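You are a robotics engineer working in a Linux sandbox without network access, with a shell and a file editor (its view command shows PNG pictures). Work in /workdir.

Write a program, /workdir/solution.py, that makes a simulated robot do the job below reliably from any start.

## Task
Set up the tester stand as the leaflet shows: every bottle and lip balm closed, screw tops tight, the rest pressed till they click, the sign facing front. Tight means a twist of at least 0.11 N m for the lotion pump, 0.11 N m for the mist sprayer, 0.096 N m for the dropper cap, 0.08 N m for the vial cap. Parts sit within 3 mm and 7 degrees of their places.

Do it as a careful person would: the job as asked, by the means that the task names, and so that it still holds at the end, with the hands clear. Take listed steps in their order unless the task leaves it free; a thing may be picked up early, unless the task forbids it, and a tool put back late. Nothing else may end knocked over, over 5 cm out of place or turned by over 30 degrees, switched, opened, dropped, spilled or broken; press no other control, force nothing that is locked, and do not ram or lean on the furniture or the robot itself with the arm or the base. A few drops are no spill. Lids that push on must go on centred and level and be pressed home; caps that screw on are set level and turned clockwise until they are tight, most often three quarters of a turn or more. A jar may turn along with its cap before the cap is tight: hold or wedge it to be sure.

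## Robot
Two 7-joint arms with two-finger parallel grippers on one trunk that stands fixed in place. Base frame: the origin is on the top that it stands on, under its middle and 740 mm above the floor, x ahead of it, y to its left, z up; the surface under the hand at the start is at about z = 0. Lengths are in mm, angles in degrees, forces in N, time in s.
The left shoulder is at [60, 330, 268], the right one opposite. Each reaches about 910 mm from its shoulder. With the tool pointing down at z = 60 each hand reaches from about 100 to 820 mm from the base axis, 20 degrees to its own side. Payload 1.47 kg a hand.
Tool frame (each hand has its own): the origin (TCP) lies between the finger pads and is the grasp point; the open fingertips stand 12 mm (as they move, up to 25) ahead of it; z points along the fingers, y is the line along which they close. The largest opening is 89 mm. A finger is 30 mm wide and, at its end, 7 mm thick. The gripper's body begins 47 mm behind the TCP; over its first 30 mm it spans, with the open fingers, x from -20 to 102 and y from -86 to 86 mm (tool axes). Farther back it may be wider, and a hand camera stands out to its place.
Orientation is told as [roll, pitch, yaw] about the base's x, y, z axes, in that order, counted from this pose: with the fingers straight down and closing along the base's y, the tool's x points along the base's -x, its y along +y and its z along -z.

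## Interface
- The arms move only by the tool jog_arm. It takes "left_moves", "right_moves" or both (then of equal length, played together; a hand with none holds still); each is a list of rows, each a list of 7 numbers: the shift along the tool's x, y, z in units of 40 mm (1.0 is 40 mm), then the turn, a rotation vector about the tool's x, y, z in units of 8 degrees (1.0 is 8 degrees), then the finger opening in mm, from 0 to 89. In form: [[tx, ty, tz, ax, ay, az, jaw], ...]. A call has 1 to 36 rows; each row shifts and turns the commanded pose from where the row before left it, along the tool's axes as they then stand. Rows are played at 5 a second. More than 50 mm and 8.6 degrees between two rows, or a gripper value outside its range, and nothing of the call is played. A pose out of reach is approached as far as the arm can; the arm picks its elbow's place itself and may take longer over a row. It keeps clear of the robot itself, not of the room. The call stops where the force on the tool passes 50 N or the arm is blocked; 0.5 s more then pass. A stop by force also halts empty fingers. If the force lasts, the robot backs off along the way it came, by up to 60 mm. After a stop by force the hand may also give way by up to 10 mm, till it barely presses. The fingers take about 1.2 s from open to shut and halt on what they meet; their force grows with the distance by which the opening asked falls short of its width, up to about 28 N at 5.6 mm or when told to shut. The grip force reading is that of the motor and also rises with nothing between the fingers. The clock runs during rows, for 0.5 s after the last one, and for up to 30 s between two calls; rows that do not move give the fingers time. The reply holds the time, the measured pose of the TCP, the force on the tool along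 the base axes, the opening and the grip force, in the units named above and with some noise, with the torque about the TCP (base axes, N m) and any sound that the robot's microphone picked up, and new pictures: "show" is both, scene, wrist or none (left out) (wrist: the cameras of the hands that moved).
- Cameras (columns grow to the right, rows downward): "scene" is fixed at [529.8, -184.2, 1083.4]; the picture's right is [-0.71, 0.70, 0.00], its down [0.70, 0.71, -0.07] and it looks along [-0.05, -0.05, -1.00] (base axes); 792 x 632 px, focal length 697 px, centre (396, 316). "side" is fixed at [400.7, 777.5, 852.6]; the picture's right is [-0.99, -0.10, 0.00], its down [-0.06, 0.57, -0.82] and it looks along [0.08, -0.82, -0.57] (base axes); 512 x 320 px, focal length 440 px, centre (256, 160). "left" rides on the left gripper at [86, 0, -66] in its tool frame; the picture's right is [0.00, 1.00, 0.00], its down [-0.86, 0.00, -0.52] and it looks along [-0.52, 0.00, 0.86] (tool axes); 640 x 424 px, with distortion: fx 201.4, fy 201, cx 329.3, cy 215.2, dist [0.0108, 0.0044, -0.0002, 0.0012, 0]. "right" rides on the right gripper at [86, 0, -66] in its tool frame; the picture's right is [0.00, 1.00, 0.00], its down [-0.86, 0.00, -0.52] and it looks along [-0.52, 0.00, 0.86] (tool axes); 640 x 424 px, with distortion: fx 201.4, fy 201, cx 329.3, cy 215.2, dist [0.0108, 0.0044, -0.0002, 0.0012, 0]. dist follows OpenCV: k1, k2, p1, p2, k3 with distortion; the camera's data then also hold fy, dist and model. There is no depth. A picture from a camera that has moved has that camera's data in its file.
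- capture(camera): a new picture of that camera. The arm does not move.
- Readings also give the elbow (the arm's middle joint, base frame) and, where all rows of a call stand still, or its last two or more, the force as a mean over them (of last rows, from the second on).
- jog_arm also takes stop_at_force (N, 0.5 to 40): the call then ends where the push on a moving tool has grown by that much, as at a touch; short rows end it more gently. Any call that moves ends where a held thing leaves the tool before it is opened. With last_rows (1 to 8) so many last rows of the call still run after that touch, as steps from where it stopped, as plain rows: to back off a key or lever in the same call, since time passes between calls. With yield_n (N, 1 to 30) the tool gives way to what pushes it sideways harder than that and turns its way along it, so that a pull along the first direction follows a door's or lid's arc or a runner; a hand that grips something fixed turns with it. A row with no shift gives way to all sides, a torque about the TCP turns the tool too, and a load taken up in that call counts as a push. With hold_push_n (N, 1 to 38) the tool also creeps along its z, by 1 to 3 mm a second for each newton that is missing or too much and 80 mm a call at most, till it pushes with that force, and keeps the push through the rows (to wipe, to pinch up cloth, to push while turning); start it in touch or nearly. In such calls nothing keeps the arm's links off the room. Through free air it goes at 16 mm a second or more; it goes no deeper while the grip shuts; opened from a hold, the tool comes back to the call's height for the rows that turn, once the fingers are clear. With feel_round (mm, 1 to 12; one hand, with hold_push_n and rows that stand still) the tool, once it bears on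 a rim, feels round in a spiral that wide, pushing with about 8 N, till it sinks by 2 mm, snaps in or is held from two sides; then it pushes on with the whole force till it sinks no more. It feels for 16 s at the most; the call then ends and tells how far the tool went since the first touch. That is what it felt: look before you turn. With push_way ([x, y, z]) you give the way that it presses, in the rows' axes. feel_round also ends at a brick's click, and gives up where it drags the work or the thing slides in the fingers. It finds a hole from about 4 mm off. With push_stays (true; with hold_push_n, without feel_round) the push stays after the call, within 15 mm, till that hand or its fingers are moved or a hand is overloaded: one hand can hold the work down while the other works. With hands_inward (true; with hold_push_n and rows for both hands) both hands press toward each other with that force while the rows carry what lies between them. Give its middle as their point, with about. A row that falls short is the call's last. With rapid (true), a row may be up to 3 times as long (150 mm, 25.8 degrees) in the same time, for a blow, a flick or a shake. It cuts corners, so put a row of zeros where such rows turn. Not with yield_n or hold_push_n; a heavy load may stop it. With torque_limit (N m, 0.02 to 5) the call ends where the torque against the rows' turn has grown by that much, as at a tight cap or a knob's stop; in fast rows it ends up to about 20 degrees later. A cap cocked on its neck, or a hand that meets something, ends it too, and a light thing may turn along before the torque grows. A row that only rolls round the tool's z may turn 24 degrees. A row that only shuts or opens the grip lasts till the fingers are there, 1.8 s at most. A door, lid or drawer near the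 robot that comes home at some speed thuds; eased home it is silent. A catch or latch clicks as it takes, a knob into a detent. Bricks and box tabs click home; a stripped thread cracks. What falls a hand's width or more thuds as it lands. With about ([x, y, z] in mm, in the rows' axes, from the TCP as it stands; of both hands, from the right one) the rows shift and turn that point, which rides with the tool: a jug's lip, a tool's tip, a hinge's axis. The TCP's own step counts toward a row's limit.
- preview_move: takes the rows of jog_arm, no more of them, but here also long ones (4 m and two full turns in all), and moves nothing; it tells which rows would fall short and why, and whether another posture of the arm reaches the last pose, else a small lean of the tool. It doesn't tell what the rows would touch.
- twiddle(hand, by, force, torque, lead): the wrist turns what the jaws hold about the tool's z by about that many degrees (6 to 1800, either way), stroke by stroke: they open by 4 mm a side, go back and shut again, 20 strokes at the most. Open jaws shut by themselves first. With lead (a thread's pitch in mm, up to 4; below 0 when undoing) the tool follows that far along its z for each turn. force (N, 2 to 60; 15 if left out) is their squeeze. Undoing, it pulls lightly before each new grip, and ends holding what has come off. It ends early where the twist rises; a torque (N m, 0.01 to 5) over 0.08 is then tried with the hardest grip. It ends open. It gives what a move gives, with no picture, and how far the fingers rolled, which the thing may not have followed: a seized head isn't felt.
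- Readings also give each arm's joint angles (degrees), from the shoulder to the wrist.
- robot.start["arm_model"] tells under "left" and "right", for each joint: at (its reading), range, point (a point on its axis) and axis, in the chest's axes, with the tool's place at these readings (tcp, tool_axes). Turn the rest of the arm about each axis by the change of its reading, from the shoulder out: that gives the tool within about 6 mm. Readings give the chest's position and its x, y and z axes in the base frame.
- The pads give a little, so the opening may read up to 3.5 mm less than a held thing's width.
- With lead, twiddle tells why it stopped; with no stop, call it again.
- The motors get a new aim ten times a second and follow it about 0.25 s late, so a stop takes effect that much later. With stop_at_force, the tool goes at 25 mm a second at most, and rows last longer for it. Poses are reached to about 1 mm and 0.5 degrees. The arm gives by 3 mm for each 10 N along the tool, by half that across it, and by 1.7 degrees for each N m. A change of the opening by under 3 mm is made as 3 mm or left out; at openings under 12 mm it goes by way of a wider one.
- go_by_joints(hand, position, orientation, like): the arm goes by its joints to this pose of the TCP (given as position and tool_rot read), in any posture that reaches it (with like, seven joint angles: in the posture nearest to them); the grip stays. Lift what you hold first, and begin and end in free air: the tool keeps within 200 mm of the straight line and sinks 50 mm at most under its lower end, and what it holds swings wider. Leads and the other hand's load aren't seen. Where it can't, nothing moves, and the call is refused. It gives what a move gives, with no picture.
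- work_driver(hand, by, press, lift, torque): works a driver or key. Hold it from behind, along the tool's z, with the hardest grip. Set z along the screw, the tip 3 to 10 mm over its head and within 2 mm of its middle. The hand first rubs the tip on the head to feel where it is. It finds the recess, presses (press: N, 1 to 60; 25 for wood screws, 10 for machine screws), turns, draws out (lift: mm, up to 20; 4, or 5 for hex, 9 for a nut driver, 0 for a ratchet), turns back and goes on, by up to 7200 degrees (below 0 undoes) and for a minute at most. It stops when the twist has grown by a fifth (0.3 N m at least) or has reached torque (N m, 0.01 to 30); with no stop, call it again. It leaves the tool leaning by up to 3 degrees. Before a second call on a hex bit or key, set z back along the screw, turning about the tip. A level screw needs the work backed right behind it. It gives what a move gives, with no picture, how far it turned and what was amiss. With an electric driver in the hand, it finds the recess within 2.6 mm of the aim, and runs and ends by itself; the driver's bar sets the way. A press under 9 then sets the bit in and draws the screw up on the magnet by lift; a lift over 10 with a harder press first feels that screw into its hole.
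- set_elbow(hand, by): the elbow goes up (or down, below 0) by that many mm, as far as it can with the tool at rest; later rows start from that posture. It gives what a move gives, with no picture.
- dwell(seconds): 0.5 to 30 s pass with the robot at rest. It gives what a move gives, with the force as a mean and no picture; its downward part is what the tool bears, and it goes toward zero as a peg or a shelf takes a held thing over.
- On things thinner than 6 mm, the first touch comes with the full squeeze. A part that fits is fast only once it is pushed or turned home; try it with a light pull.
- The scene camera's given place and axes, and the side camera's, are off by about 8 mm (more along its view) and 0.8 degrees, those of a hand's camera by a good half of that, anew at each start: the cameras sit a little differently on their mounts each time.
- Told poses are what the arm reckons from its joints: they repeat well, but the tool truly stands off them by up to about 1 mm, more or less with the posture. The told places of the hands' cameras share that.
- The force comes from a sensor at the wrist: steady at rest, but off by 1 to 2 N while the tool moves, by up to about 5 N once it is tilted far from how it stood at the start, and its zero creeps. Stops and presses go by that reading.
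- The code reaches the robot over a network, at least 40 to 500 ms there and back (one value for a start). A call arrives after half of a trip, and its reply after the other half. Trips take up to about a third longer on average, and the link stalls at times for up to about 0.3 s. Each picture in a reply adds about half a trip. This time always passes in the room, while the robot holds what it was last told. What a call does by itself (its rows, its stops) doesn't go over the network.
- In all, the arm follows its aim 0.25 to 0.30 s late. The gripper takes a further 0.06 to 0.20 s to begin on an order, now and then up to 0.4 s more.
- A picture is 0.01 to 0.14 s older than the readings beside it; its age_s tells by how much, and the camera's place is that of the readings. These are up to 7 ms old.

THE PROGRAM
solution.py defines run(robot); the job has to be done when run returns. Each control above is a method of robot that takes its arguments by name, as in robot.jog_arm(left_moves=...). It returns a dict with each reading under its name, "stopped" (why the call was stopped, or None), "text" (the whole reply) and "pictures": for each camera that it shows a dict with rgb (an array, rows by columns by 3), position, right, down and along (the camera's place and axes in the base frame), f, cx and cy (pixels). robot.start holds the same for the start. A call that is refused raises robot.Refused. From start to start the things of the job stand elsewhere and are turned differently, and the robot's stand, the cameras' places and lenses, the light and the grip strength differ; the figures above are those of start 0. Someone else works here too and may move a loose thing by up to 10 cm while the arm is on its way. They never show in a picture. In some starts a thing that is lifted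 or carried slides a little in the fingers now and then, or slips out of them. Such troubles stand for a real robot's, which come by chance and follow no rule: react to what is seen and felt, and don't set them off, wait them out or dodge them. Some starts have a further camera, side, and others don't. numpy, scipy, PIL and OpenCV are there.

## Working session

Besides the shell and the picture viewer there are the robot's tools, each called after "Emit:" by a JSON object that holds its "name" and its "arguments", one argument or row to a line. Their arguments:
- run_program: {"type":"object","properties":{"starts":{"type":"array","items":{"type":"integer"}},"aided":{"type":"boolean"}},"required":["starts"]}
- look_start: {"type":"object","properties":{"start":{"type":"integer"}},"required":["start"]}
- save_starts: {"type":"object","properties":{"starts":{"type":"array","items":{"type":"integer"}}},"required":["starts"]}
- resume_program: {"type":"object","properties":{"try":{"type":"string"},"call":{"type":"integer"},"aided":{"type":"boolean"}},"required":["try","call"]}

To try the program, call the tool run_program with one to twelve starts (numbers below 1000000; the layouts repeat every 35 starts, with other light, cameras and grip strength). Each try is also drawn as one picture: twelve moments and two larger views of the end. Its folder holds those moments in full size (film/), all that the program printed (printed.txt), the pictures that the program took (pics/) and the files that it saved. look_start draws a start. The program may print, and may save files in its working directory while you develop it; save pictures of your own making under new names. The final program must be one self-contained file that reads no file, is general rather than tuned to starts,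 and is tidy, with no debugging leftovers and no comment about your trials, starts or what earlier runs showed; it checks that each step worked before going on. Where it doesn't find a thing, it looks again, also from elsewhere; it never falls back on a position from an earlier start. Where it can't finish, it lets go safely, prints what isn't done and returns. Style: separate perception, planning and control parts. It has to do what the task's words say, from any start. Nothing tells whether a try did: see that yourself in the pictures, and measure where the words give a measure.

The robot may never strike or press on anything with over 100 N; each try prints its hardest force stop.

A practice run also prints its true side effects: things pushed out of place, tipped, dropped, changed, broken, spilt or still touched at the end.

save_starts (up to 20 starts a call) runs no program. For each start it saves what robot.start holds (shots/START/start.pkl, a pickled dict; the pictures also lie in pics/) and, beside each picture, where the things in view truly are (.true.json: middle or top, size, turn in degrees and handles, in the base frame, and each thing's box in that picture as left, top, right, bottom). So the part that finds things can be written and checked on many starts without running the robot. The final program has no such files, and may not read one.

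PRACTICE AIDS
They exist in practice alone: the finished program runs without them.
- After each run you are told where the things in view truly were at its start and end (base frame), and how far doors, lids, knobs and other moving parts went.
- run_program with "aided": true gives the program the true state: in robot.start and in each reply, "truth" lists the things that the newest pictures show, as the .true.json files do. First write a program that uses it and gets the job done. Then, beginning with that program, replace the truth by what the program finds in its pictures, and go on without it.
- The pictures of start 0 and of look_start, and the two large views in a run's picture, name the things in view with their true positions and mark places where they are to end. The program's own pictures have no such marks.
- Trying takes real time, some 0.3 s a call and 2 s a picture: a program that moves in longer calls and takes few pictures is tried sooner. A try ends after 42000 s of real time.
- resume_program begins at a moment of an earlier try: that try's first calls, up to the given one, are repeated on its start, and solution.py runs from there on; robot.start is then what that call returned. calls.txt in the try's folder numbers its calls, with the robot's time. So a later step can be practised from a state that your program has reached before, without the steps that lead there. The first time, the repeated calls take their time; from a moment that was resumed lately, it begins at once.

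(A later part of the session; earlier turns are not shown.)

```bash
cd /workdir/dev; cat src/h_skills.py src/i_job.py
```

```text
from g_scout import *
# ======================================================================================================================
# CONTROL: taking, setting, screwing and pressing
# ======================================================================================================================


class Skills:
    """What a hand does with one part. Each skill checks its own result and raises Trouble where that is amiss."""

    NEAR = 28.0                                  # the height above a grip from which the last look is taken
    LEAD, TURNING_PUSH, HARDEST_PRESS = 3.0, 17.0, 42.0

    def __init__(self, rig):
        self.rig = rig
        self.turned = {}                         # how far each top has been screwed since it was set on

    @property
    def world(self):
        return self.rig.world

    def sight(self, views, name):
        """Corrects a loose part's pose from new views, and makes sure that it has not been moved away.

        The last view counts most, since the arm's own errors are there the most like those at the grip.
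        """
        world, kind, screens = self.world, KINDS[name], world_screens(self.world, name)
        spread = spread_of(kind, world.parts[name])
        fit = fit_part(views, kind, world.parts[name], screens, spread)
        last = fit_part(views[-1:], kind, fit.pose, screens, np.minimum(spread / 2, 0.6), reaches=(2.0, 1.3))
        print("SIGHT", name, f"{fit.share:.2f} {last.share:.2f} n{last.count} d{fit.doubt:.2f}", carry(last.pose, UP * kind.middle) - world.middle(name))  # DEBUG
        if last.count > 15 and last.share < 0.35:
            raise Trouble(f"the {name} is no longer where it was")
        world.parts[name] = last.pose

    def grip_pose(self, name, transfer):
        """Where the tool has to be to take a part as planned, now that its pose is known better."""
        kind, pose = KINDS[name], self.world.parts[name]
        low = tool_for(transfer.pick.low, transfer.hold, pose, keep_heading=kind.length > 0)
        return shifted(low, UP * max(floor_at(self.world, kind, pose) - pad_bottom(low, kind.width), 0))

    def reach_round(self, hand, low, name):
        """Lowers the open fingers on both sides of a part."""
        for height in (12.0, 0.0):
            if hand.feel_down(shifted(low, UP * height), pace=3.0, force=4.0) + height > 2.5 and hand.stopped:
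                raise Trouble(f"the fingers met something on their way down to the {name}")

    def pick(self, hand, name, transfer):
        rig, world, kind, stroke = self.rig, self.world, KINDS[name], transfer.pick
        rig.approach(hand, stroke)
        views = [rig.view(hand.side)]
        self.sight(views, name)
        hand.glide(shifted(self.grip_pose(name, transfer), UP * self.NEAR))
        views.append(rig.view(hand.side))
        self.sight(views, name)
        low = self.grip_pose(name, transfer)
        free = np.isfinite(rig.room(hand, handled=name).hand_cost(shifted(low, UP * 0.5)[None], stroke.opening)[0])
        if not free and apart(low, stroke.low)[0] > 2.5:
            raise Trouble(f"there is no room for the fingers at the {name}")
        self.reach_round(hand, low, name)
        hand.set_jaw(0)
        if not hand.grips(kind):
            width = hand.width
            hand.set_jaw(stroke.opening)
            raise Trouble(f"the fingers closed to {width:.0f} mm where the {name} should be")
        source = world.parts.pop(name)
        hand.held, hand.hold = kind, between_jaws(kind, np.linalg.inv(hand.pose) @ source)
        hand.rise()
        self.measure_hold(hand, [rig.view(hand.side)], TAKEN_LYING_SPREAD if is_lying(source) else TAKEN_STANDING_SPREAD)

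    def check_grip(self, hand):
        """Makes sure that the part is still between the fingers; if not, it is sought below them first."""
        if not hand.grips(hand.held):
            kind, below, hand.held = hand.held, hand.pose[:3, 3], None
            below[2] = self.world.ground(below) + kind.width / 2
            self.world.parts[kind.name] = along(below - [kind.middle, 0, 0], direction(0.0))
            self.world.missing.add(kind.name)
            raise Trouble(f"the {kind.name} slipped out of the fingers")

    def measure_hold(self, hand, views, spread=CARRIED_SPREAD):
        self.check_grip(hand)
        fit = fit_hold([view.in_tool_frame() for view in views], hand.held, hand.hold, spread)
        print("HOLD", f"{fit.share:.2f} n{fit.count} d{fit.doubt:.2f}", carry(fit.pose, UP * hand.held.middle) - carry(hand.hold, UP * hand.held.middle), f"{angle_between(fit.pose[:3, 2], hand.hold[:3, 2]):.1f}")  # DEBUG
        hand.hold = fit.pose

    def check_way_up(self, hand, views):
        """A clear cover shows only when it is upright which of its ends is the closed one."""
        gain = top_is_closed([view.in_tool_frame() for view in views], hand.held, hand.hold)
        print("WAYUP", f"{gain:.3f}")  # DEBUG
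        if gain < 0:
            hand.hold = hand.hold @ make_pose(turn(1, 180.0), UP * hand.held.height)
            raise Trouble(f"the {hand.held.name} is held upside down")

    def bring(self, hand, stroke):
        """Carries the held part to the top of a stroke, and looks whether it has slid on the way."""
        self.rig.approach(hand, stroke)
        self.measure_hold(hand, [self.rig.view(hand.side)])

    def let_go(self, hand, opening):
        """Opens the fingers on a part that rests on something, and withdraws."""
        self.world.parts[hand.held.name] = hand.pose @ hand.hold
        hand.held = None
        hand.set_jaw(opening)
        hand.rise()

    def lay_down(self, hand, stroke, pose):
        """Leaves the held part loose, at about that pose."""
        kind = hand.held
        self.bring(hand, stroke)
        low = tool_for(stroke.low, hand.hold, pose, keep_heading=kind.length > 0)
        hand.move(shifted(low, UP * 8), pace=5.0, stop_at_force=4.0)
        if not hand.stopped:
            hand.feel_down(shifted(low, -UP * 5))
        self.let_go(hand, stroke.opening)

    def setting_pose(self, hand, stroke):
        """Where the tool has to be to set the held part in place, as it is now held."""
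        kind, target = hand.held, resting_place(self.world, hand.held.name)
        low = tool_for(stroke.low, hand.hold, target, keep_heading=kind.length > 0)
        free = np.isfinite(self.rig.room(hand).hand_cost(shifted(low, UP * 2.5)[None], stroke.opening)[0])
        distance, angle = apart(low, stroke.low)
        if pad_bottom(low, kind.width) < target[2, 3] + kind.reach - 3 or angle > 25 or not free and distance > 3:
            raise Trouble(f"the {kind.name} has shifted too far in the fingers")
        return low

    def aim(self, hand, stroke):
        """Looks past the held part at its place. Returns the tool pose that sets it there."""
        rig, world, kind = self.rig, self.world, hand.held
        low, depth = self.setting_pose(hand, stroke), entry_depth(kind)
        rim = carry(resting_place(world, kind.name), ring(kind.width / 2, depth, 12))

        def screens_at(pose):
            return (hand_screens(pose, hand.width) + part_screens(kind, pose @ hand.hold) + world_screens(world, kind.on))

        views = []
        for pose in plan_peeks(hand.arm, rig.room(hand), hand.joints, shifted(low, UP * (depth + 8)), hand.opening,
                               hand.load, rim, screens_at):
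            hand.glide(pose)
            views.append(rig.view(hand.side))
        self.measure_hold(hand, views)
        if kind.clear:
            self.check_way_up(hand, views)
        if kind.on:
            self.measure_seated(views, kind.on)
        else:
            self.measure_stand(views)
        return self.setting_pose(hand, stroke)

    def measure_stand(self, views):
        stand, share = fit_stand(views, self.world.stand, world_screens(self.world))
        print("STAND", f"{share:.2f}", stand[:3, 3] - self.world.stand[:3, 3])  # DEBUG
        if share < 0.3:
            raise Trouble("the stand is not where it was")
        self.world.stand = stand

    def measure_seated(self, views, name):
        fit = fit_seated(views, self.world, name)
        print("SEATED", name, f"{fit.share:.2f} n{fit.count} d{fit.doubt:.2f}", fit.pose[:3, 3] - self.world.parts[name][:3, 3], carry(np.linalg.inv(self.world.stand), fit.pose[:3, 3]))  # DEBUG
        if fit.share < 0.3:
            raise Trouble(f"the {name} is not seen in its place")
        self.world.parts[name] = fit.pose

    def lower(self, hand, low):
        """Lowers the held part towards the tool pose low till it meets something. Returns how far above low that is."""
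        kind = hand.held
        force, pace = (3.0, 0.7) if kind.on else (6.0, 1.1)
        for height, speed in ((engagement(kind) + 3, 2.5 * pace), (-6.0, pace)):
            if hand.height > low[2, 3] + height + 1.5:
                hand.feel_down(shifted(low, UP * height), speed, force)
                self.check_grip(hand)
                if hand.stopped:
                    print("INSERT", kind.name, f"gap {hand.height - low[2, 3]:.1f} foot {(hand.pose @ hand.hold)[2, 3]:.1f}", hand.pose[:2, 3] - low[:2, 3])  # DEBUG
                    return hand.height - low[2, 3]
        raise Trouble(f"the {kind.name} found nothing to rest on")

    def insert(self, hand, low):
        """Lowers the held part till it rests in its place. Where it meets a rim, it tries again a little to the side.

        A screw top is not lifted for that, since it would take its bottle along if it has caught the thread.
        """
        kind = hand.held
        slack = max(0.45 * engagement(kind), 2.5)
        hand.glide(shifted(low, UP * (entry_depth(kind) + 7)))
        if self.lower(hand, low) < slack:
            return
        self.measure_hold(hand, [self.rig.view(hand.side)])
        low = tool_for(low, hand.hold, resting_place(self.world, kind.name), keep_heading=kind.length > 0)
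        for offset in np.vstack([ring(1.0, 0, 6)[[3, 0, 2, 5, 4, 1]], ring(1.9, 0, 10), ring(2.8, 0, 12)]):
            gap = hand.height - low[2, 3]
            if gap < slack:
                return
            if kind.twist and gap < engagement(kind) + 4:
                return hand.feel_round(3.5)
            aim = shifted(low, turn(2, azimuth(low[:3, 1]) + 90) @ offset)
            hand.glide(shifted(hand.pose, UP * 3), pace=3.0)
            hand.glide(shifted(aim, UP * (gap + 3)), pace=2.0)
            self.lower(hand, aim)
        if hand.height - low[2, 3] >= slack:
            raise Trouble(f"the {kind.name} does not go into its place")

    def set_in_place(self, hand, stroke):
        rig, world, kind, name = self.rig, self.world, hand.held, hand.held.name
        self.bring(hand, stroke)
        low = self.aim(hand, stroke)
        clicks = hand.clicks
        self.insert(hand, low)
        self.let_go(hand, stroke.opening)
        world.parts[name], self.turned[name] = resting_place(world, name), 0.0
        world.seated.add(name)
        if hand.clicks > clicks and not kind.twist or not kind.on:
            self.mark_closed(name)
        try:
            self.measure_seated([rig.view(hand.side)], name)
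        except Trouble:
            self.mark_lost(name)
            raise

    def mark_closed(self, name):
        self.world.parts[name] = shifted(self.world.parts[name], -UP * KINDS[name].travel)
        self.world.closed.add(name)

    def mark_lost(self, name):
        self.world.seated.discard(name)
        self.world.closed.discard(name)
        self.world.missing.add(name)

    def come_over(self, hand, name, stroke):
        """Brings the empty hand over a part in the stand. Returns the stroke's low pose, corrected by a look."""
        before = self.world.parts[name][:3, 3]
        self.rig.approach(hand, stroke)
        hand.glide(shifted(stroke.low, UP * self.NEAR))
        self.measure_seated([self.rig.view(hand.side)], name)
        return shifted(stroke.low, (self.world.parts[name][:3, 3] - before) * [1, 1, 0])

    def screw(self, hand, name):
        """Turns a top till the twist is well over what it needs, pushing down so that its bottle stays put.

        A top that binds before it has gone a turn is cocked; it is turned back to find its thread.
        """
        kind, world, turned, binds = KINDS[name], self.world, self.turned, 0
        stroke, arc = plan_turning(hand.arm, self.rig.room(hand, handled=name), kind, world.parts[name], hand.joints)
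        low, limit = self.come_over(hand, name, stroke), turned[name] + 1300

        def grip_at(angle):
            return low @ upright(UP * np.clip(self.LEAD * turned[name] / 360, 0, kind.travel), angle)

        self.reach_round(hand, grip_at(0.0), name)
        while turned[name] < limit and binds < 4:
            tare = hand.force
            hand.set_jaw(0)
            if not hand.grips(kind):
                raise Trouble(f"the fingers do not find the {name}")
            push = self.TURNING_PUSH + 5 * (turned[name] > 850)
            for share in (0.6, 1.0):
                hand.bear_down(share * push, tare)
            angle = hand.roll(arc, self.LEAD, pace=6.0, torque_limit=1.5 * kind.twist)
            stopped = bool(hand.stopped)
            hand.ease_off()
            turned[name] += angle
            print("SCREW", name, round(turned[name]), f"sunk {low[2, 3] - hand.height:.1f}", stopped)  # DEBUG
            tight = stopped and turned[name] > 360
            if stopped and not tight:
                binds, angle = binds + 1, angle + hand.roll(-angle - 10, self.LEAD, torque_limit=3 * kind.twist)
                turned[name] = max(turned[name] - arc, 0.0)
            hand.set_jaw(stroke.opening)
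            if tight:
                hand.rise()
                return self.mark_closed(name)
            if angle > 100:
                hand.glide(grip_at(angle / 2))
            hand.glide(grip_at(0.0))
        raise Trouble(f"the {name} does not get tight")

    def press(self, hand, name):
        """Presses a top with the shut fingertips, harder and harder, till it clicks."""
        kind, world = KINDS[name], self.world
        stroke = plan_pressing(hand.arm, self.rig.room(hand, [name]), kind, world.parts[name], hand.joints)
        low = self.come_over(hand, name, stroke)
        hand.glide(shifted(low, UP * 6), rest=2)
        tare, clicks = hand.force, hand.clicks
        first = hand.feel_down(shifted(low, -UP * 8)) - 8
        if not hand.stopped:
            self.mark_lost(name)
            raise Trouble(f"the fingertips do not find the {name}")
        for force in np.arange(10.0, self.HARDEST_PRESS + 1, 8.0):
            if hand.clicks == clicks:
                hand.bear_down(force, tare)
        hand.ease_off()
        hand.move(shifted(low, UP * (first + 1)))  # DEBUG
        last = hand.feel_down(shifted(low, -UP * 10)) - 10  # DEBUG
        print("PRESS", name, f"first {first:.1f} last {last:.1f} top {hand.height - fingertip(0):.1f}", hand.clicks - clicks)  # DEBUG
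        hand.rise()
        if hand.clicks == clicks:
            raise Trouble(f"the {name} does not click")
        self.mark_closed(name)
from h_skills import *
# ======================================================================================================================
# THE JOB
# ======================================================================================================================


class Job:
    """The leaflet's steps, in its order."""

    TRIES, AWKWARD = 5, 20.0

    def __init__(self, robot):
        self.rig = Rig(robot)
        self.scout, self.skills = Scout(self.rig), Skills(self.rig)
        self.way_back = None                     # the stroke and the pose with which the held part was taken

    @property
    def world(self):
        return self.rig.world

    def plan(self, name, source):
        """How the right hand would take a part from source to its place."""
        hand = self.rig.right
        room = self.rig.room(hand, [name], [(name, source), (name, resting_place(self.world, name))], handled=name)
        return plan_setting(hand.arm, room, name, hand.joints, source)

    def cost_onward(self, name, pose):
        transfer = self.plan(name, pose)
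        return transfer.cost if transfer else np.inf

    def take(self, hand, name, transfer):
        d = lambda st: (round(azimuth(st.low[:3, 0]) - 135), round(np.degrees(np.arcsin(st.low[2, 0]))), st.opening, round(float(st.cost), 1))  # DEBUG
        print("PLAN", name, f"{transfer.cost:.1f}", hand.side, transfer.hold[:3, 3], d(transfer.pick), d(transfer.place))  # DEBUG
        self.way_back = transfer.pick, self.world.parts[name]
        self.skills.pick(hand, name, transfer)

    def stage(self, hand, name, limit):
        """Moves a part to where, and turns it to how, it is easier to take. Returns False if that costs over limit."""
        world, kind, source = self.world, KINDS[name], self.world.parts[name]
        self.rig.park(self.rig.other(hand))
        room = self.rig.room(hand, handled=name)
        found = best_leaving(world, name, world.middle(name),
                             lambda pose: plan_transfer(hand.arm, room, kind, hand.joints, source, pose,
                                                        floor_at(world, kind, pose)),
                             lambda pose: self.cost_onward(name, pose))
        if not found or found[0].cost > limit:
            return False
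        transfer, pose = found
        self.take(hand, name, transfer)
        self.skills.lay_down(hand, transfer.place, pose)
        return True

    def fetch_and_set(self, name):
        rig = self.rig
        for _ in range(3):
            self.scout.locate(rig.right, name)
            transfer = self.plan(name, self.world.parts[name])
            cost = transfer.cost if transfer else np.inf
            if cost < self.AWKWARD or not (self.stage(rig.right, name, cost - 3) or self.stage(rig.left, name, cost - 8)):
                break
            transfer = None
        if not transfer:
            raise Trouble(f"no way is found to bring the {name} to its place")
        rig.park(rig.left)
        self.take(rig.right, name, transfer)
        self.skills.set_in_place(rig.right, transfer.place)

    def put_down(self, hand):
        """Leaves what a hand holds where it is best taken up again; else where it came from."""
        world, kind = self.world, hand.held
        self.skills.check_grip(hand)
        hand.rise()
        room = self.rig.room(hand)
        found = None if kind.length else best_leaving(
            world, kind.name, hand.pose[:3, 3],
            lambda pose: plan_placing(hand.arm, room, kind, hand.joints, hand.hold, pose, floor_at(world, kind, pose)),
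            lambda pose: min(self.cost_onward(kind.name, pose), 60))
        self.skills.lay_down(hand, *(found or self.way_back))

    def let_go_safely(self):
        """Puts down what a hand holds, and brings both hands into free air."""
        for hand in self.rig.hands:
            hand.ease_off()
            try:
                if hand.held:
                    self.put_down(hand)
            except Trouble as trouble:
                print(f"Putting down: {trouble}.")
            if not hand.held and hand.rise_to is not None and hand.jaw == 0 and hand.width > 5:
                hand.set_jaw(hand.width + 9)
            hand.rise()

    def do_step(self, name):
        world, kind, hand = self.world, KINDS[name], self.rig.right
        for _ in range(self.TRIES):
            if name in world.closed or kind.on and kind.on not in world.closed:
                return
            try:
                print("STEP", name)  # DEBUG
                if name not in world.seated:
                    self.fetch_and_set(name)
                if name not in world.closed:
                    (self.skills.screw if kind.twist else self.skills.press)(hand, name)
            except Trouble as trouble:
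                print(f"Trouble: {trouble}.")
                self.let_go_safely()
                if any(hand.held for hand in self.rig.hands):
                    raise

    def carry_out(self):
        self.scout.survey()
        for name in KINDS:
            self.do_step(name)
        self.rig.park(self.rig.right)


def run(robot):
    job = Job(robot)
    try:
        job.carry_out()
    except (Trouble, robot.Refused) as trouble:
        print(f"Giving up: {trouble}.")
        job.let_go_safely()
    undone = [name for name in KINDS if not job.world or name not in job.world.closed]
    print("Not done: " + ", ".join(undone) + "." if undone else "The stand is set up.")
```

```bash
cd /workdir; for s in 0 1 2 3 4 5 8 13; do echo "== $s"; grep -hE "Trouble|Not done|Giving|Putting|left out|stand is set" runs/031_start$s/out.txt | cut -c1-150 | uniq -c; done; cat dev/tr.sh; cat dev/rl.py
```

```text
== 0
      5 Trouble: no way is found to bring the lotion pump to its place.
      5 Trouble: no way is found to bring the dropper cap to its place.
      1 Trouble: the slim cover is held upside down.
      1 Trouble: the purple tube has shifted too far in the fingers.
      1 Trouble: the purple cap found nothing to rest on.
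      1 Not done: lotion pump, dropper cap, wide cover.
== 1
      3 Trouble: the wide cover does not go into its place.
      1 Trouble: the slim cover is held upside down.
      2 Trouble: the right arm finds no free way.
      2 A view is left out: the right arm finds no free way.
      1 The stand is set up.
== 2
      1 Trouble: the mist bottle slipped out of the fingers.
      1 Trouble: the lotion pump is not seen in its place.
      3 Trouble: no way is found to bring the slim cover to its place.
      1 Trouble: the slim cover is not to be found.
      1 Trouble: no way is found to bring the slim cover to its place.
      1 Trouble: the vial cap has shifted too far in the fingers.
      1 Trouble: the vial cap does not go into its place.
      1 Trouble: the vial cap has shifted too far in the fingers.
      1 Trouble: the yellow cap found nothing to rest on.
      1 Trouble: the yellow cap does not go into its place.
      1 Trouble: the yellow cap has shifted too far in the fingers.
      2 Trouble: the yellow cap does not go into its place.
      1 Not done: slim cover, yellow cap.
== 3
      5 Trouble: no way is found to bring the roller insert to its place.
      1 Trouble: the slim cover is held upside down.
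      1 Not done: roller insert, vial cap.
== 4
      1 Trouble: the right arm was stopped on its way (stopped (right hand): the arm was blocked (forearm on something outside); the commanded pose is now the
      1 Trouble: the roller insert has shifted too far in the fingers.
      1 Putting down: the right arm was stopped on its way (stopped (right hand): the arm was blocked (forearm on something outside); the commanded pose is no
      1 Giving up: the roller insert has shifted too far in the fingers.
      1 Not done: roller insert, wide cover, slim cover, vial cap, pink tube, yellow tube, green tube, purple tube, pink cap, yellow cap, green cap, purple ca
== 5
      5 Trouble: no way is found to bring the dropper cap to its place.
      1 Trouble: the wide cover does not go into its place.
      1 Trouble: the slim cover is held upside down.
      1 Trouble: the right arm was stopped on its way (stopped (right hand): the held thing left the tool; the commanded pose is now the measured one).
      1 Putting down: the pink tube slipped out of the fingers.
      1 Trouble: the right hand did not get where it was sent (it fell short).
      1 Trouble: the pink cap is not seen in its place.
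      1 Not done: dropper cap.
== 8
      1 Trouble: the right arm finds no free way.
      1 Trouble: the slim cover is held upside down.
      2 Trouble: the green tube has shifted too far in the fingers.
      1 The stand is set up.
== 13
      5 Trouble: the wide cover does not go into its place.
      1 Trouble: the pink cap has shifted too far in the fingers.
      1 Trouble: the fingers closed to 24 mm where the pink cap should be.
      1 Trouble: the green cap does not go into its place.
      1 Trouble: the purple cap has shifted too far in the fingers.
      2 A view is left out: the right arm finds no free way.
      1 Trouble: the right arm finds no free way.
      1 Trouble: the purple cap does not go into its place.
      1 Trouble: the purple cap is not to be found.
      1 Trouble: the purple cap does not go into its place.
      1 Not done: wide cover, purple cap.
#!/bin/bash
# tr.sh RUN PATTERN : debug lines of the steps that match
grep -v '^#' /workdir/runs/$1*/out.txt | awk -v p="$2" '/^STEP/{on=($0~p)} on' | cut -c1-${3:-150}
"""Development only: views of a full run, with the log."""
from harness import *
from i_job import *
from mont import mont
from ds import draw,arms
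def toolof(r,h='right'): return make_pose(Rotation.from_euler("xyz",r[h+'_tool_rot'],degrees=True).as_matrix()@tool_axes(180.,0.),r[h+'_position'])
class Run:
    def __init__(s,run,keep=None):
        import glob
        s.dir=sorted(glob.glob(f'/workdir/runs/{run}*'))[0];s.lens={c:np.zeros(10) for c in('left','right','scene','side')};s.P={}
        fh=open(s.dir+'/pics.pkl','rb');files=sorted(glob.glob(s.dir+'/pics/*.png'),key=lambda x:int(x.split('/')[-1].split('_')[0]));by={};s.states={}
        for x in files: by.setdefault(x.split('_')[-1][:-4],[]).append(x)
        while True:
            try: e=pickle.load(fh)
            except EOFError: break
            if e[0]=='pic' and by.get(e[2]):
                _,n,c,p,r=e;p.update(n=n,name=c,reading=r,file=by[c].pop(0))
                if n: s.P[n]=p
            if e[0]=='state': s.states[e[1]]=e[2]
        s.log=open(s.dir+'/out.txt').read().split('\n');s.ns=sorted(s.P)
    def view(s,n):
        p=dict(s.P[n]);p['rgb']=cv2.imread(p['file'])[:,:,::-1].copy();r=p['reading'];sc=Screens();name=p['name']
        for h,a in arms.items():
            sc+=arm_screens(a,np.array(r[h+'_joint angles']),h!=name)
            if h==name: sc+=hand_screens(toolof(r,h),r[h+'_grip_width'])
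        v=View(p,s.lens[name],sc,toolof(r,name) if name in arms else None,r[name+'_grip_width'] if name in arms else 0);v.n=n;v.name=name;v.reading=r
        if name in arms: v.tool=toolof(r,name);v.width=r[name+'_grip_width']
        return v
    def before(s,word,count=1):
        """[(log line, picture numbers just before it)]"""
        out=[];pics=[]
        for l in s.log:
            m=re.match(r'#(\d+) pic',l)
            if m: pics.append(int(m.group(1)))
            elif l.startswith(word): out.append((l,pics[-count:]))
        return out
    def state(s,n):
        st=s.states[max(k for k in s.states if k<=n)];w=World(**pickle.loads(pickle.dumps(st['world'])))
        for h in arms: s.lens[h][:]=st['hands'][h]['lens']
        return w,st['hands']
def seen_outline(v,k,pose,sp=1.5):
    p,_=part_outline(k,pose,v.eye,sp);return carry(pose,p)
def show(ims,cols,scale=1): mont(ims,cols,'/workdir/pics/m.png',scale)
```

```bash
cd /workdir/dev; cat src/d2_parts.py src/d4_judge.py
```

```text
from d_vision import *
# ======================================================================================================================
# PERCEPTION: the exact pose of a part, from its edges
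# ======================================================================================================================

STOUTNESS_SPREAD = 0.25


def part_screens(kind, pose, shrink=0.0):
    if kind.length:
        return Screens([(pose, (-kind.length / 2 + shrink, -kind.width / 2 + shrink, shrink),
                         (kind.length / 2 - shrink, kind.width / 2 - shrink, kind.height - shrink))])
    return Screens(rods=[(*carry(pose, [UP * (z0 + shrink), UP * (z1 - shrink)]), min(r0, r1) - shrink)
                         for (z0, r0), (z1, r1) in zip(kind.profile, kind.profile[1:]) if z1 - z0 > 1.5])


def part_outline(kind, pose, eye, spacing):
    """Points and tangents, in the part's frame, on the edges that it shows to a camera at eye."""
    eye = carry(np.linalg.inv(pose), eye)
    if kind.length:
        half, face = kind.length / 2, np.sign(eye[1]) * kind.width / 2
        sides = [line_outline((x, face, 14), (x, face, kind.height), 3 * spacing) for x in (-half, half)]
        ends = [line_outline((x, -1, kind.height), (x, 1, kind.height), spacing / 3) for x in (-half, half)]
        return joined([*sides, *ends, rectangle_outline(-half, half, -face, face, kind.height, 3 * spacing)])
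    edges = [circle_outline(UP * z, radius, int(2 * np.pi * radius / spacing) + 4) for z, radius in kind.rims]
    for (z0, r0), (z1, r1) in zip(kind.profile, kind.profile[1:]):
        cosine = (r0 + (r1 - r0) * (eye[2] - z0) / (z1 - z0)) / np.hypot(*eye[:2]) if z1 - z0 > 2 else 1
        if abs(cosine) < 0.98:
            spokes = direction(azimuth(eye) + np.degrees(np.arccos(cosine)) * np.array([-1, 1]))
            edges += [line_outline(spoke * r0 + UP * z0, spoke * r1 + UP * z1, spacing) for spoke in spokes]
    points, tangents = joined(edges)
    shown = ~part_screens(kind, np.eye(4), 0.3).hide(eye, points)
    return points[shown], tangents[shown]


def nudged(kind, pose, change):
    """A part's pose after a shift and a turn (a rotation vector in degrees) about its middle, along its own axes."""
    middle = UP * kind.middle
    axes = cv2.Rodrigues(np.radians(change[3:]))[0]
    return pose @ make_pose(axes, middle + change[:3] - axes @ middle)


@dataclass
class Fit:
    pose: np.ndarray
    share: float                                 # of the edges in view that lie where the pose puts them
    count: int                                   # of edge points in view
    doubt: float                                 # standard error of the part's middle, mm


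def fit_part(views, kind, pose, screens, spread, reaches=(3.0, 2.0, 1.3)):
    """Fits a part's pose to the edges in the pictures. Spread tells how far it may be off, along its own axes.

    Blur and glare make a part look a little stouter or slimmer; that is fitted too, lest it be taken for distance.
    """
    x, spread = np.zeros(7), np.r_[spread, 0.0 if kind.length else STOUTNESS_SPREAD] + 1e-3

    def residuals(change):
        stouter = [(view, points + change[6] * unit(points * [1, 1, 0]), *edges) for view, points, *edges in matches]
        return misfit(stouter, nudged(kind, pose, change[:6]))

    for reach in reaches:
        now, matches, looked = nudged(kind, pose, x[:6]), [], 0
        for view in views:
            pixel = np.linalg.norm(view.eye - carry(now, UP * kind.middle)) / view.focal[0]
            points, tangents = part_outline(kind, now, view.eye, 2 * pixel)
            seen = view.sees(carry(now, points), screens)
            matches.append(match_edges(view, now, points[seen], tangents[seen], reach, FAINTEST_EDGE))
            looked += seen.sum()
        x, information = settle(residuals, x, 0.4 * reach, lambda change: 2 * change / spread, rounds=2)
    doubt = 2 * np.sqrt(np.linalg.eigvalsh(np.linalg.inv(information)[:3, :3])[-1])
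    return Fit(nudged(kind, pose, x[:6]), np.sum(np.abs(residuals(x)) < 0.7) / max(looked, 1), looked, doubt)


def best_fit(views, kind, pose, screens, spread, changes):
    """Fits a part from several changes of a pose, and returns the fit that most edges agree with."""
    fits = [fit_part(views, kind, nudged(kind, pose, np.array(change, float)), screens, spread) for change in changes]
    return max(fits, key=lambda fit: fit.share)


def world_screens(world, *without):
    """Everything on the bench but the named parts."""
    return sum((part_screens(KINDS[name], pose) for name, pose in world.others(*without)), bench_screens(world))
from d3_search import *
# ======================================================================================================================
# PERCEPTION: keeping track of the parts
# ======================================================================================================================

# How far a pose may be off, along and about the part's own axes; the x of a lying part is upright.
STANDING_SPREAD = np.array([3, 3, 0.4, 0.4, 0.4, 0.1])
LYING_SPREAD = np.array([0.4, 3, 3, 6, 0.8, 0.1])
PROPPED_SPREAD = np.array([2, 3, 3, 6, 6, 0.1])
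SIGN_SPREAD = np.array([3, 3, 0.4, 1.5, 0.3, 2])
SEATED_SPREAD = np.array([1.5, 1.5, 0.4, 0.7, 0.7, 0.1])
TAKEN_STANDING_SPREAD = np.array([0.8, 1.0, 0.3, 1.2, 0.5, 0.3])
TAKEN_LYING_SPREAD = np.array([1.0, 1.0, 0.7, 1.2, 1.5, 0.3])
CARRIED_SPREAD = np.array([0.3, 0.6, 1.0, 0.6, 0.4, 0.3])
SLIPPED_SPREAD = np.array([2, 1.0, 3, 1.2, 4, 0.3])


def is_lying(pose):
    return abs(pose[2, 2]) < 0.95


def spread_of(kind, pose):
    return SIGN_SPREAD if kind.length else LYING_SPREAD if is_lying(pose) else STANDING_SPREAD


def flipped(kind, pose):
    """The pose of a part that fills the same space the other way round."""
    return along(carry(pose, UP * kind.height), -pose[:3, 2])


def shade_of_end(views, kind, pose, screens):
    """How bright the end face at a part's foot looks beside its side; None if no view shows that end."""
    found = []
    face = carry(pose, np.vstack([ring(radius, 0, 10) for radius in (2, 4.5)]))
    for view in views:
        if angle_between(view.eye - pose[:3, 3], -pose[:3, 2]) < 72 and view.sees(face, screens).mean() > 0.7:
            side = view.project(carry(pose, kind.skin(3)))
            green = view.tones()[..., 1]
            found.append(np.median(sample(green, view.project(face))) - np.percentile(sample(green, side), 70))
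    return np.mean(found) if found else None


def mouth_to_foot(views, kind, pose, screens):
    """The pose of a shiny cap, turned round if need be so that its foot is the end that shows a dark bore."""
    poses = [pose, flipped(kind, pose)]
    tones = [shade_of_end(views, kind, each, screens) for each in poses]
    return poses[int(np.argmin([-0.55 if tone is None else tone for tone in tones]))]


def fit_lying(views, world, kind, pose, screens):
    """Fits a lying part: on one of its flanks, unless the edges say clearly that it is propped up by something."""
    middle, heading = carry(pose, UP * kind.middle), azimuth(pose[:3, 2])
    short, fits = kind.height < 35, []
    slides = [(0, 0, z, 0, 0, 0) for z in ((0, -2, 2) if short else (0, -3, 3, -6, 6))]
    for slant, height in kind.flanks:
        if short or abs(slant - angle_between(pose[:3, 2], UP)) < 25:
            axis = direction(heading, 90 - slant)
            flat = along(np.r_[middle[:2], world.ground(middle) + height] - axis * kind.middle, axis)
            fits.append(best_fit(views, kind, flat, screens, LYING_SPREAD, slides))
    pitches = [(0, 0, 0, 0, angle, 0) for angle in ((0, -20, 20) if short else (0,))]
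    propped = best_fit(views, kind, pose, screens, PROPPED_SPREAD, pitches)
    return max(*fits, replace(propped, share=propped.share - 0.12), key=lambda fit: fit.share) if fits else propped


def exact_pose(views, world, sighting):
    """A sighted part's pose from its edges, with the question settled which end is which."""
    kind, pose = sighting.kind, sighting.pose
    screens = world_screens(world, kind.name)
    if not is_lying(pose):
        return fit_part(views, kind, pose, screens, STANDING_SPREAD).pose
    fit = fit_lying(views, world, kind, pose, screens)
    if kind.clear:
        reverse = kind.name in world.parts and world.parts[kind.name][:3, 2] @ fit.pose[:3, 2] < 0
        return flipped(kind, fit.pose) if reverse else fit.pose
    if kind.paints[0][1] == "silver":
        return mouth_to_foot(views, kind, fit.pose, screens)
    if kind.height < 35:
        fit = max(fit, fit_lying(views, world, kind, flipped(kind, pose), screens), key=lambda each: each.share)
    return fit.pose


def take_stock(views, world, wanted=(), centre=None, radius=np.inf):
    """Brings the poses of the loose parts up to date, and searches afresh for the wanted ones and the missing ones."""
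    loose = [name for name in KINDS if name not in world.seated and name != "sign"]
    search = Search(views, world, world.others(*loose), centre, radius)
    found, unsure = {}, [name for name in loose if name in world.parts and name not in wanted]
    for _ in range(2):
        for name in unsure:
            sighting = search.climb(KINDS[name], world.middle(name), world.parts[name][:3, 2])
            if sighting.plausible:
                found[name] = sighting
                search.explain(sighting.kind, sighting.pose)
        unsure = [name for name in unsure if name not in found]
    for name in unsure:
        there = search.sighting(KINDS[name], world.middle(name), world.parts[name][:3, 2])
        if there.area > 2 * sprite(there.kind, False)[2].min() and there.score < 0:
            world.missing.add(name)
    moved_away = {name: sighting for name, sighting in found.items() if sighting.score > 1.5 * sighting.area
                  and np.linalg.norm(sighting.middle - world.middle(name)) > 5}
    fresh = search.find([name for name in loose if name in (*wanted, *world.missing) and name not in found])
    fresh = {name: s for name, s in fresh.items() if name in wanted or s.score > 1.5 * s.area}
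    world.missing = (world.missing | set(wanted)) - {*found, *fresh}
    world.parts.update({name: sighting.pose for name, sighting in fresh.items() if name not in world.parts})
    for name, sighting in {**moved_away, **fresh}.items():
        world.parts[name] = exact_pose(views, world, sighting)


def sign_pose(views, world, pose):
    """The sign's pose from its edges, or None if it is not about where it was thought to be."""
    fit = best_fit(views, KINDS["sign"], pose, world_screens(world, "sign"), SIGN_SPREAD,
                   [(0, y, 0, 0, 0, 0) for y in (0, -2.5, 2.5)])
    return fit.pose if fit.share > 0.4 else None


def between_jaws(kind, local):
    """How a part, given in the tool frame, lies once the jaws have centred it."""
    middle, axis = carry(local, UP * kind.middle) * [1, 0, 1], unit(local[:3, 2] * [1, 0, 1])
    across = np.array([0, np.sign(local[1, 1]) if kind.length else 1.0, 0])
    return make_pose(np.c_[np.cross(across, axis), across, axis], middle - axis * kind.middle)


def likely_slips(view, kind, hold):
    """Ways in which a held part may have slid and swung between the jaws, those that best explain the view first."""
    points, tangents = part_outline(kind, hold, view.eye, 2.0)
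    swings = steps(-1, 1, 0.1) * min(45.0, 3000 / max(kind.height, kind.length))
    slides = np.stack(np.meshgrid(steps(-12, 12, 1.5), [0], steps(-27, 27, 1.5)), -1).reshape(-1, 3)
    slips, scores = [], []
    for swing in swings:
        poses = shifted(nudged(kind, hold, np.array([0, 0, 0, 0, swing, 0])), slides @ hold[:3, :3].T)
        scores.append(edge_support(view, carry(poses, points), tangents @ poses[0, :3, :3].T))
        slips.append(np.c_[slides, np.tile((0, swing, 0), (len(slides), 1))])
    chosen = []
    for slip in np.vstack(slips)[np.argsort(-np.concatenate(scores))[:600]]:
        if all(np.linalg.norm((slip - other) * [1, 1, 1, 0, 0.5, 0]) > 4 for other in chosen):
            chosen.append(slip)
    return chosen[:14]


def fit_hold(views, kind, hold, spread):
    """Fits a held part's pose to views in the tool frame. If it is clearly not as thought, it has slid or swung."""
    fit = fit_part(views, kind, hold, Screens(), spread)
    if fit.share < 0.55:
        rival = best_fit(views, kind, hold, Screens(), SLIPPED_SPREAD, likely_slips(views[-1], kind, hold))
        fit = rival if rival.share > fit.share + 0.25 and rival.count > 0.5 * fit.count else fit
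    return fit


def top_is_closed(views, kind, pose):
    """How much more an upright clear cover's top catches the light than its foot, as its closed end does."""
    gains = []
    for view in views:
        green, discs = view.tones()[..., 1], []
        for level in (kind.height, 0.0):
            points = carry(pose, np.vstack([ring(share * kind.width / 2, level, 16) for share in (0.3, 0.55, 0.75)]))
            discs.append(sample(green, view.project(points[view.sees(points)])))
        if min(map(len, discs)) > 12:
            gains.append(np.median(discs[0]) - np.median(discs[1]))
    return np.mean(gains) if gains else 0.0


def fit_seated(views, world, name):
    """Fits the pose of a part in the stand, together with what it sits on."""
    names, raised = [name], 0.0 if name in world.closed else KINDS[name].travel
    while KINDS[names[-1]].on:
        names.append(KINDS[names[-1]].on)
    fit = fit_part(views, stack(name, raised), world.parts[name], world_screens(world, *names), SEATED_SPREAD)
    return replace(fit, pose=make_pose(world.stand[:3, :3], fit.pose[:3, 3]) if KINDS[name].length == 0 else fit.pose)
```

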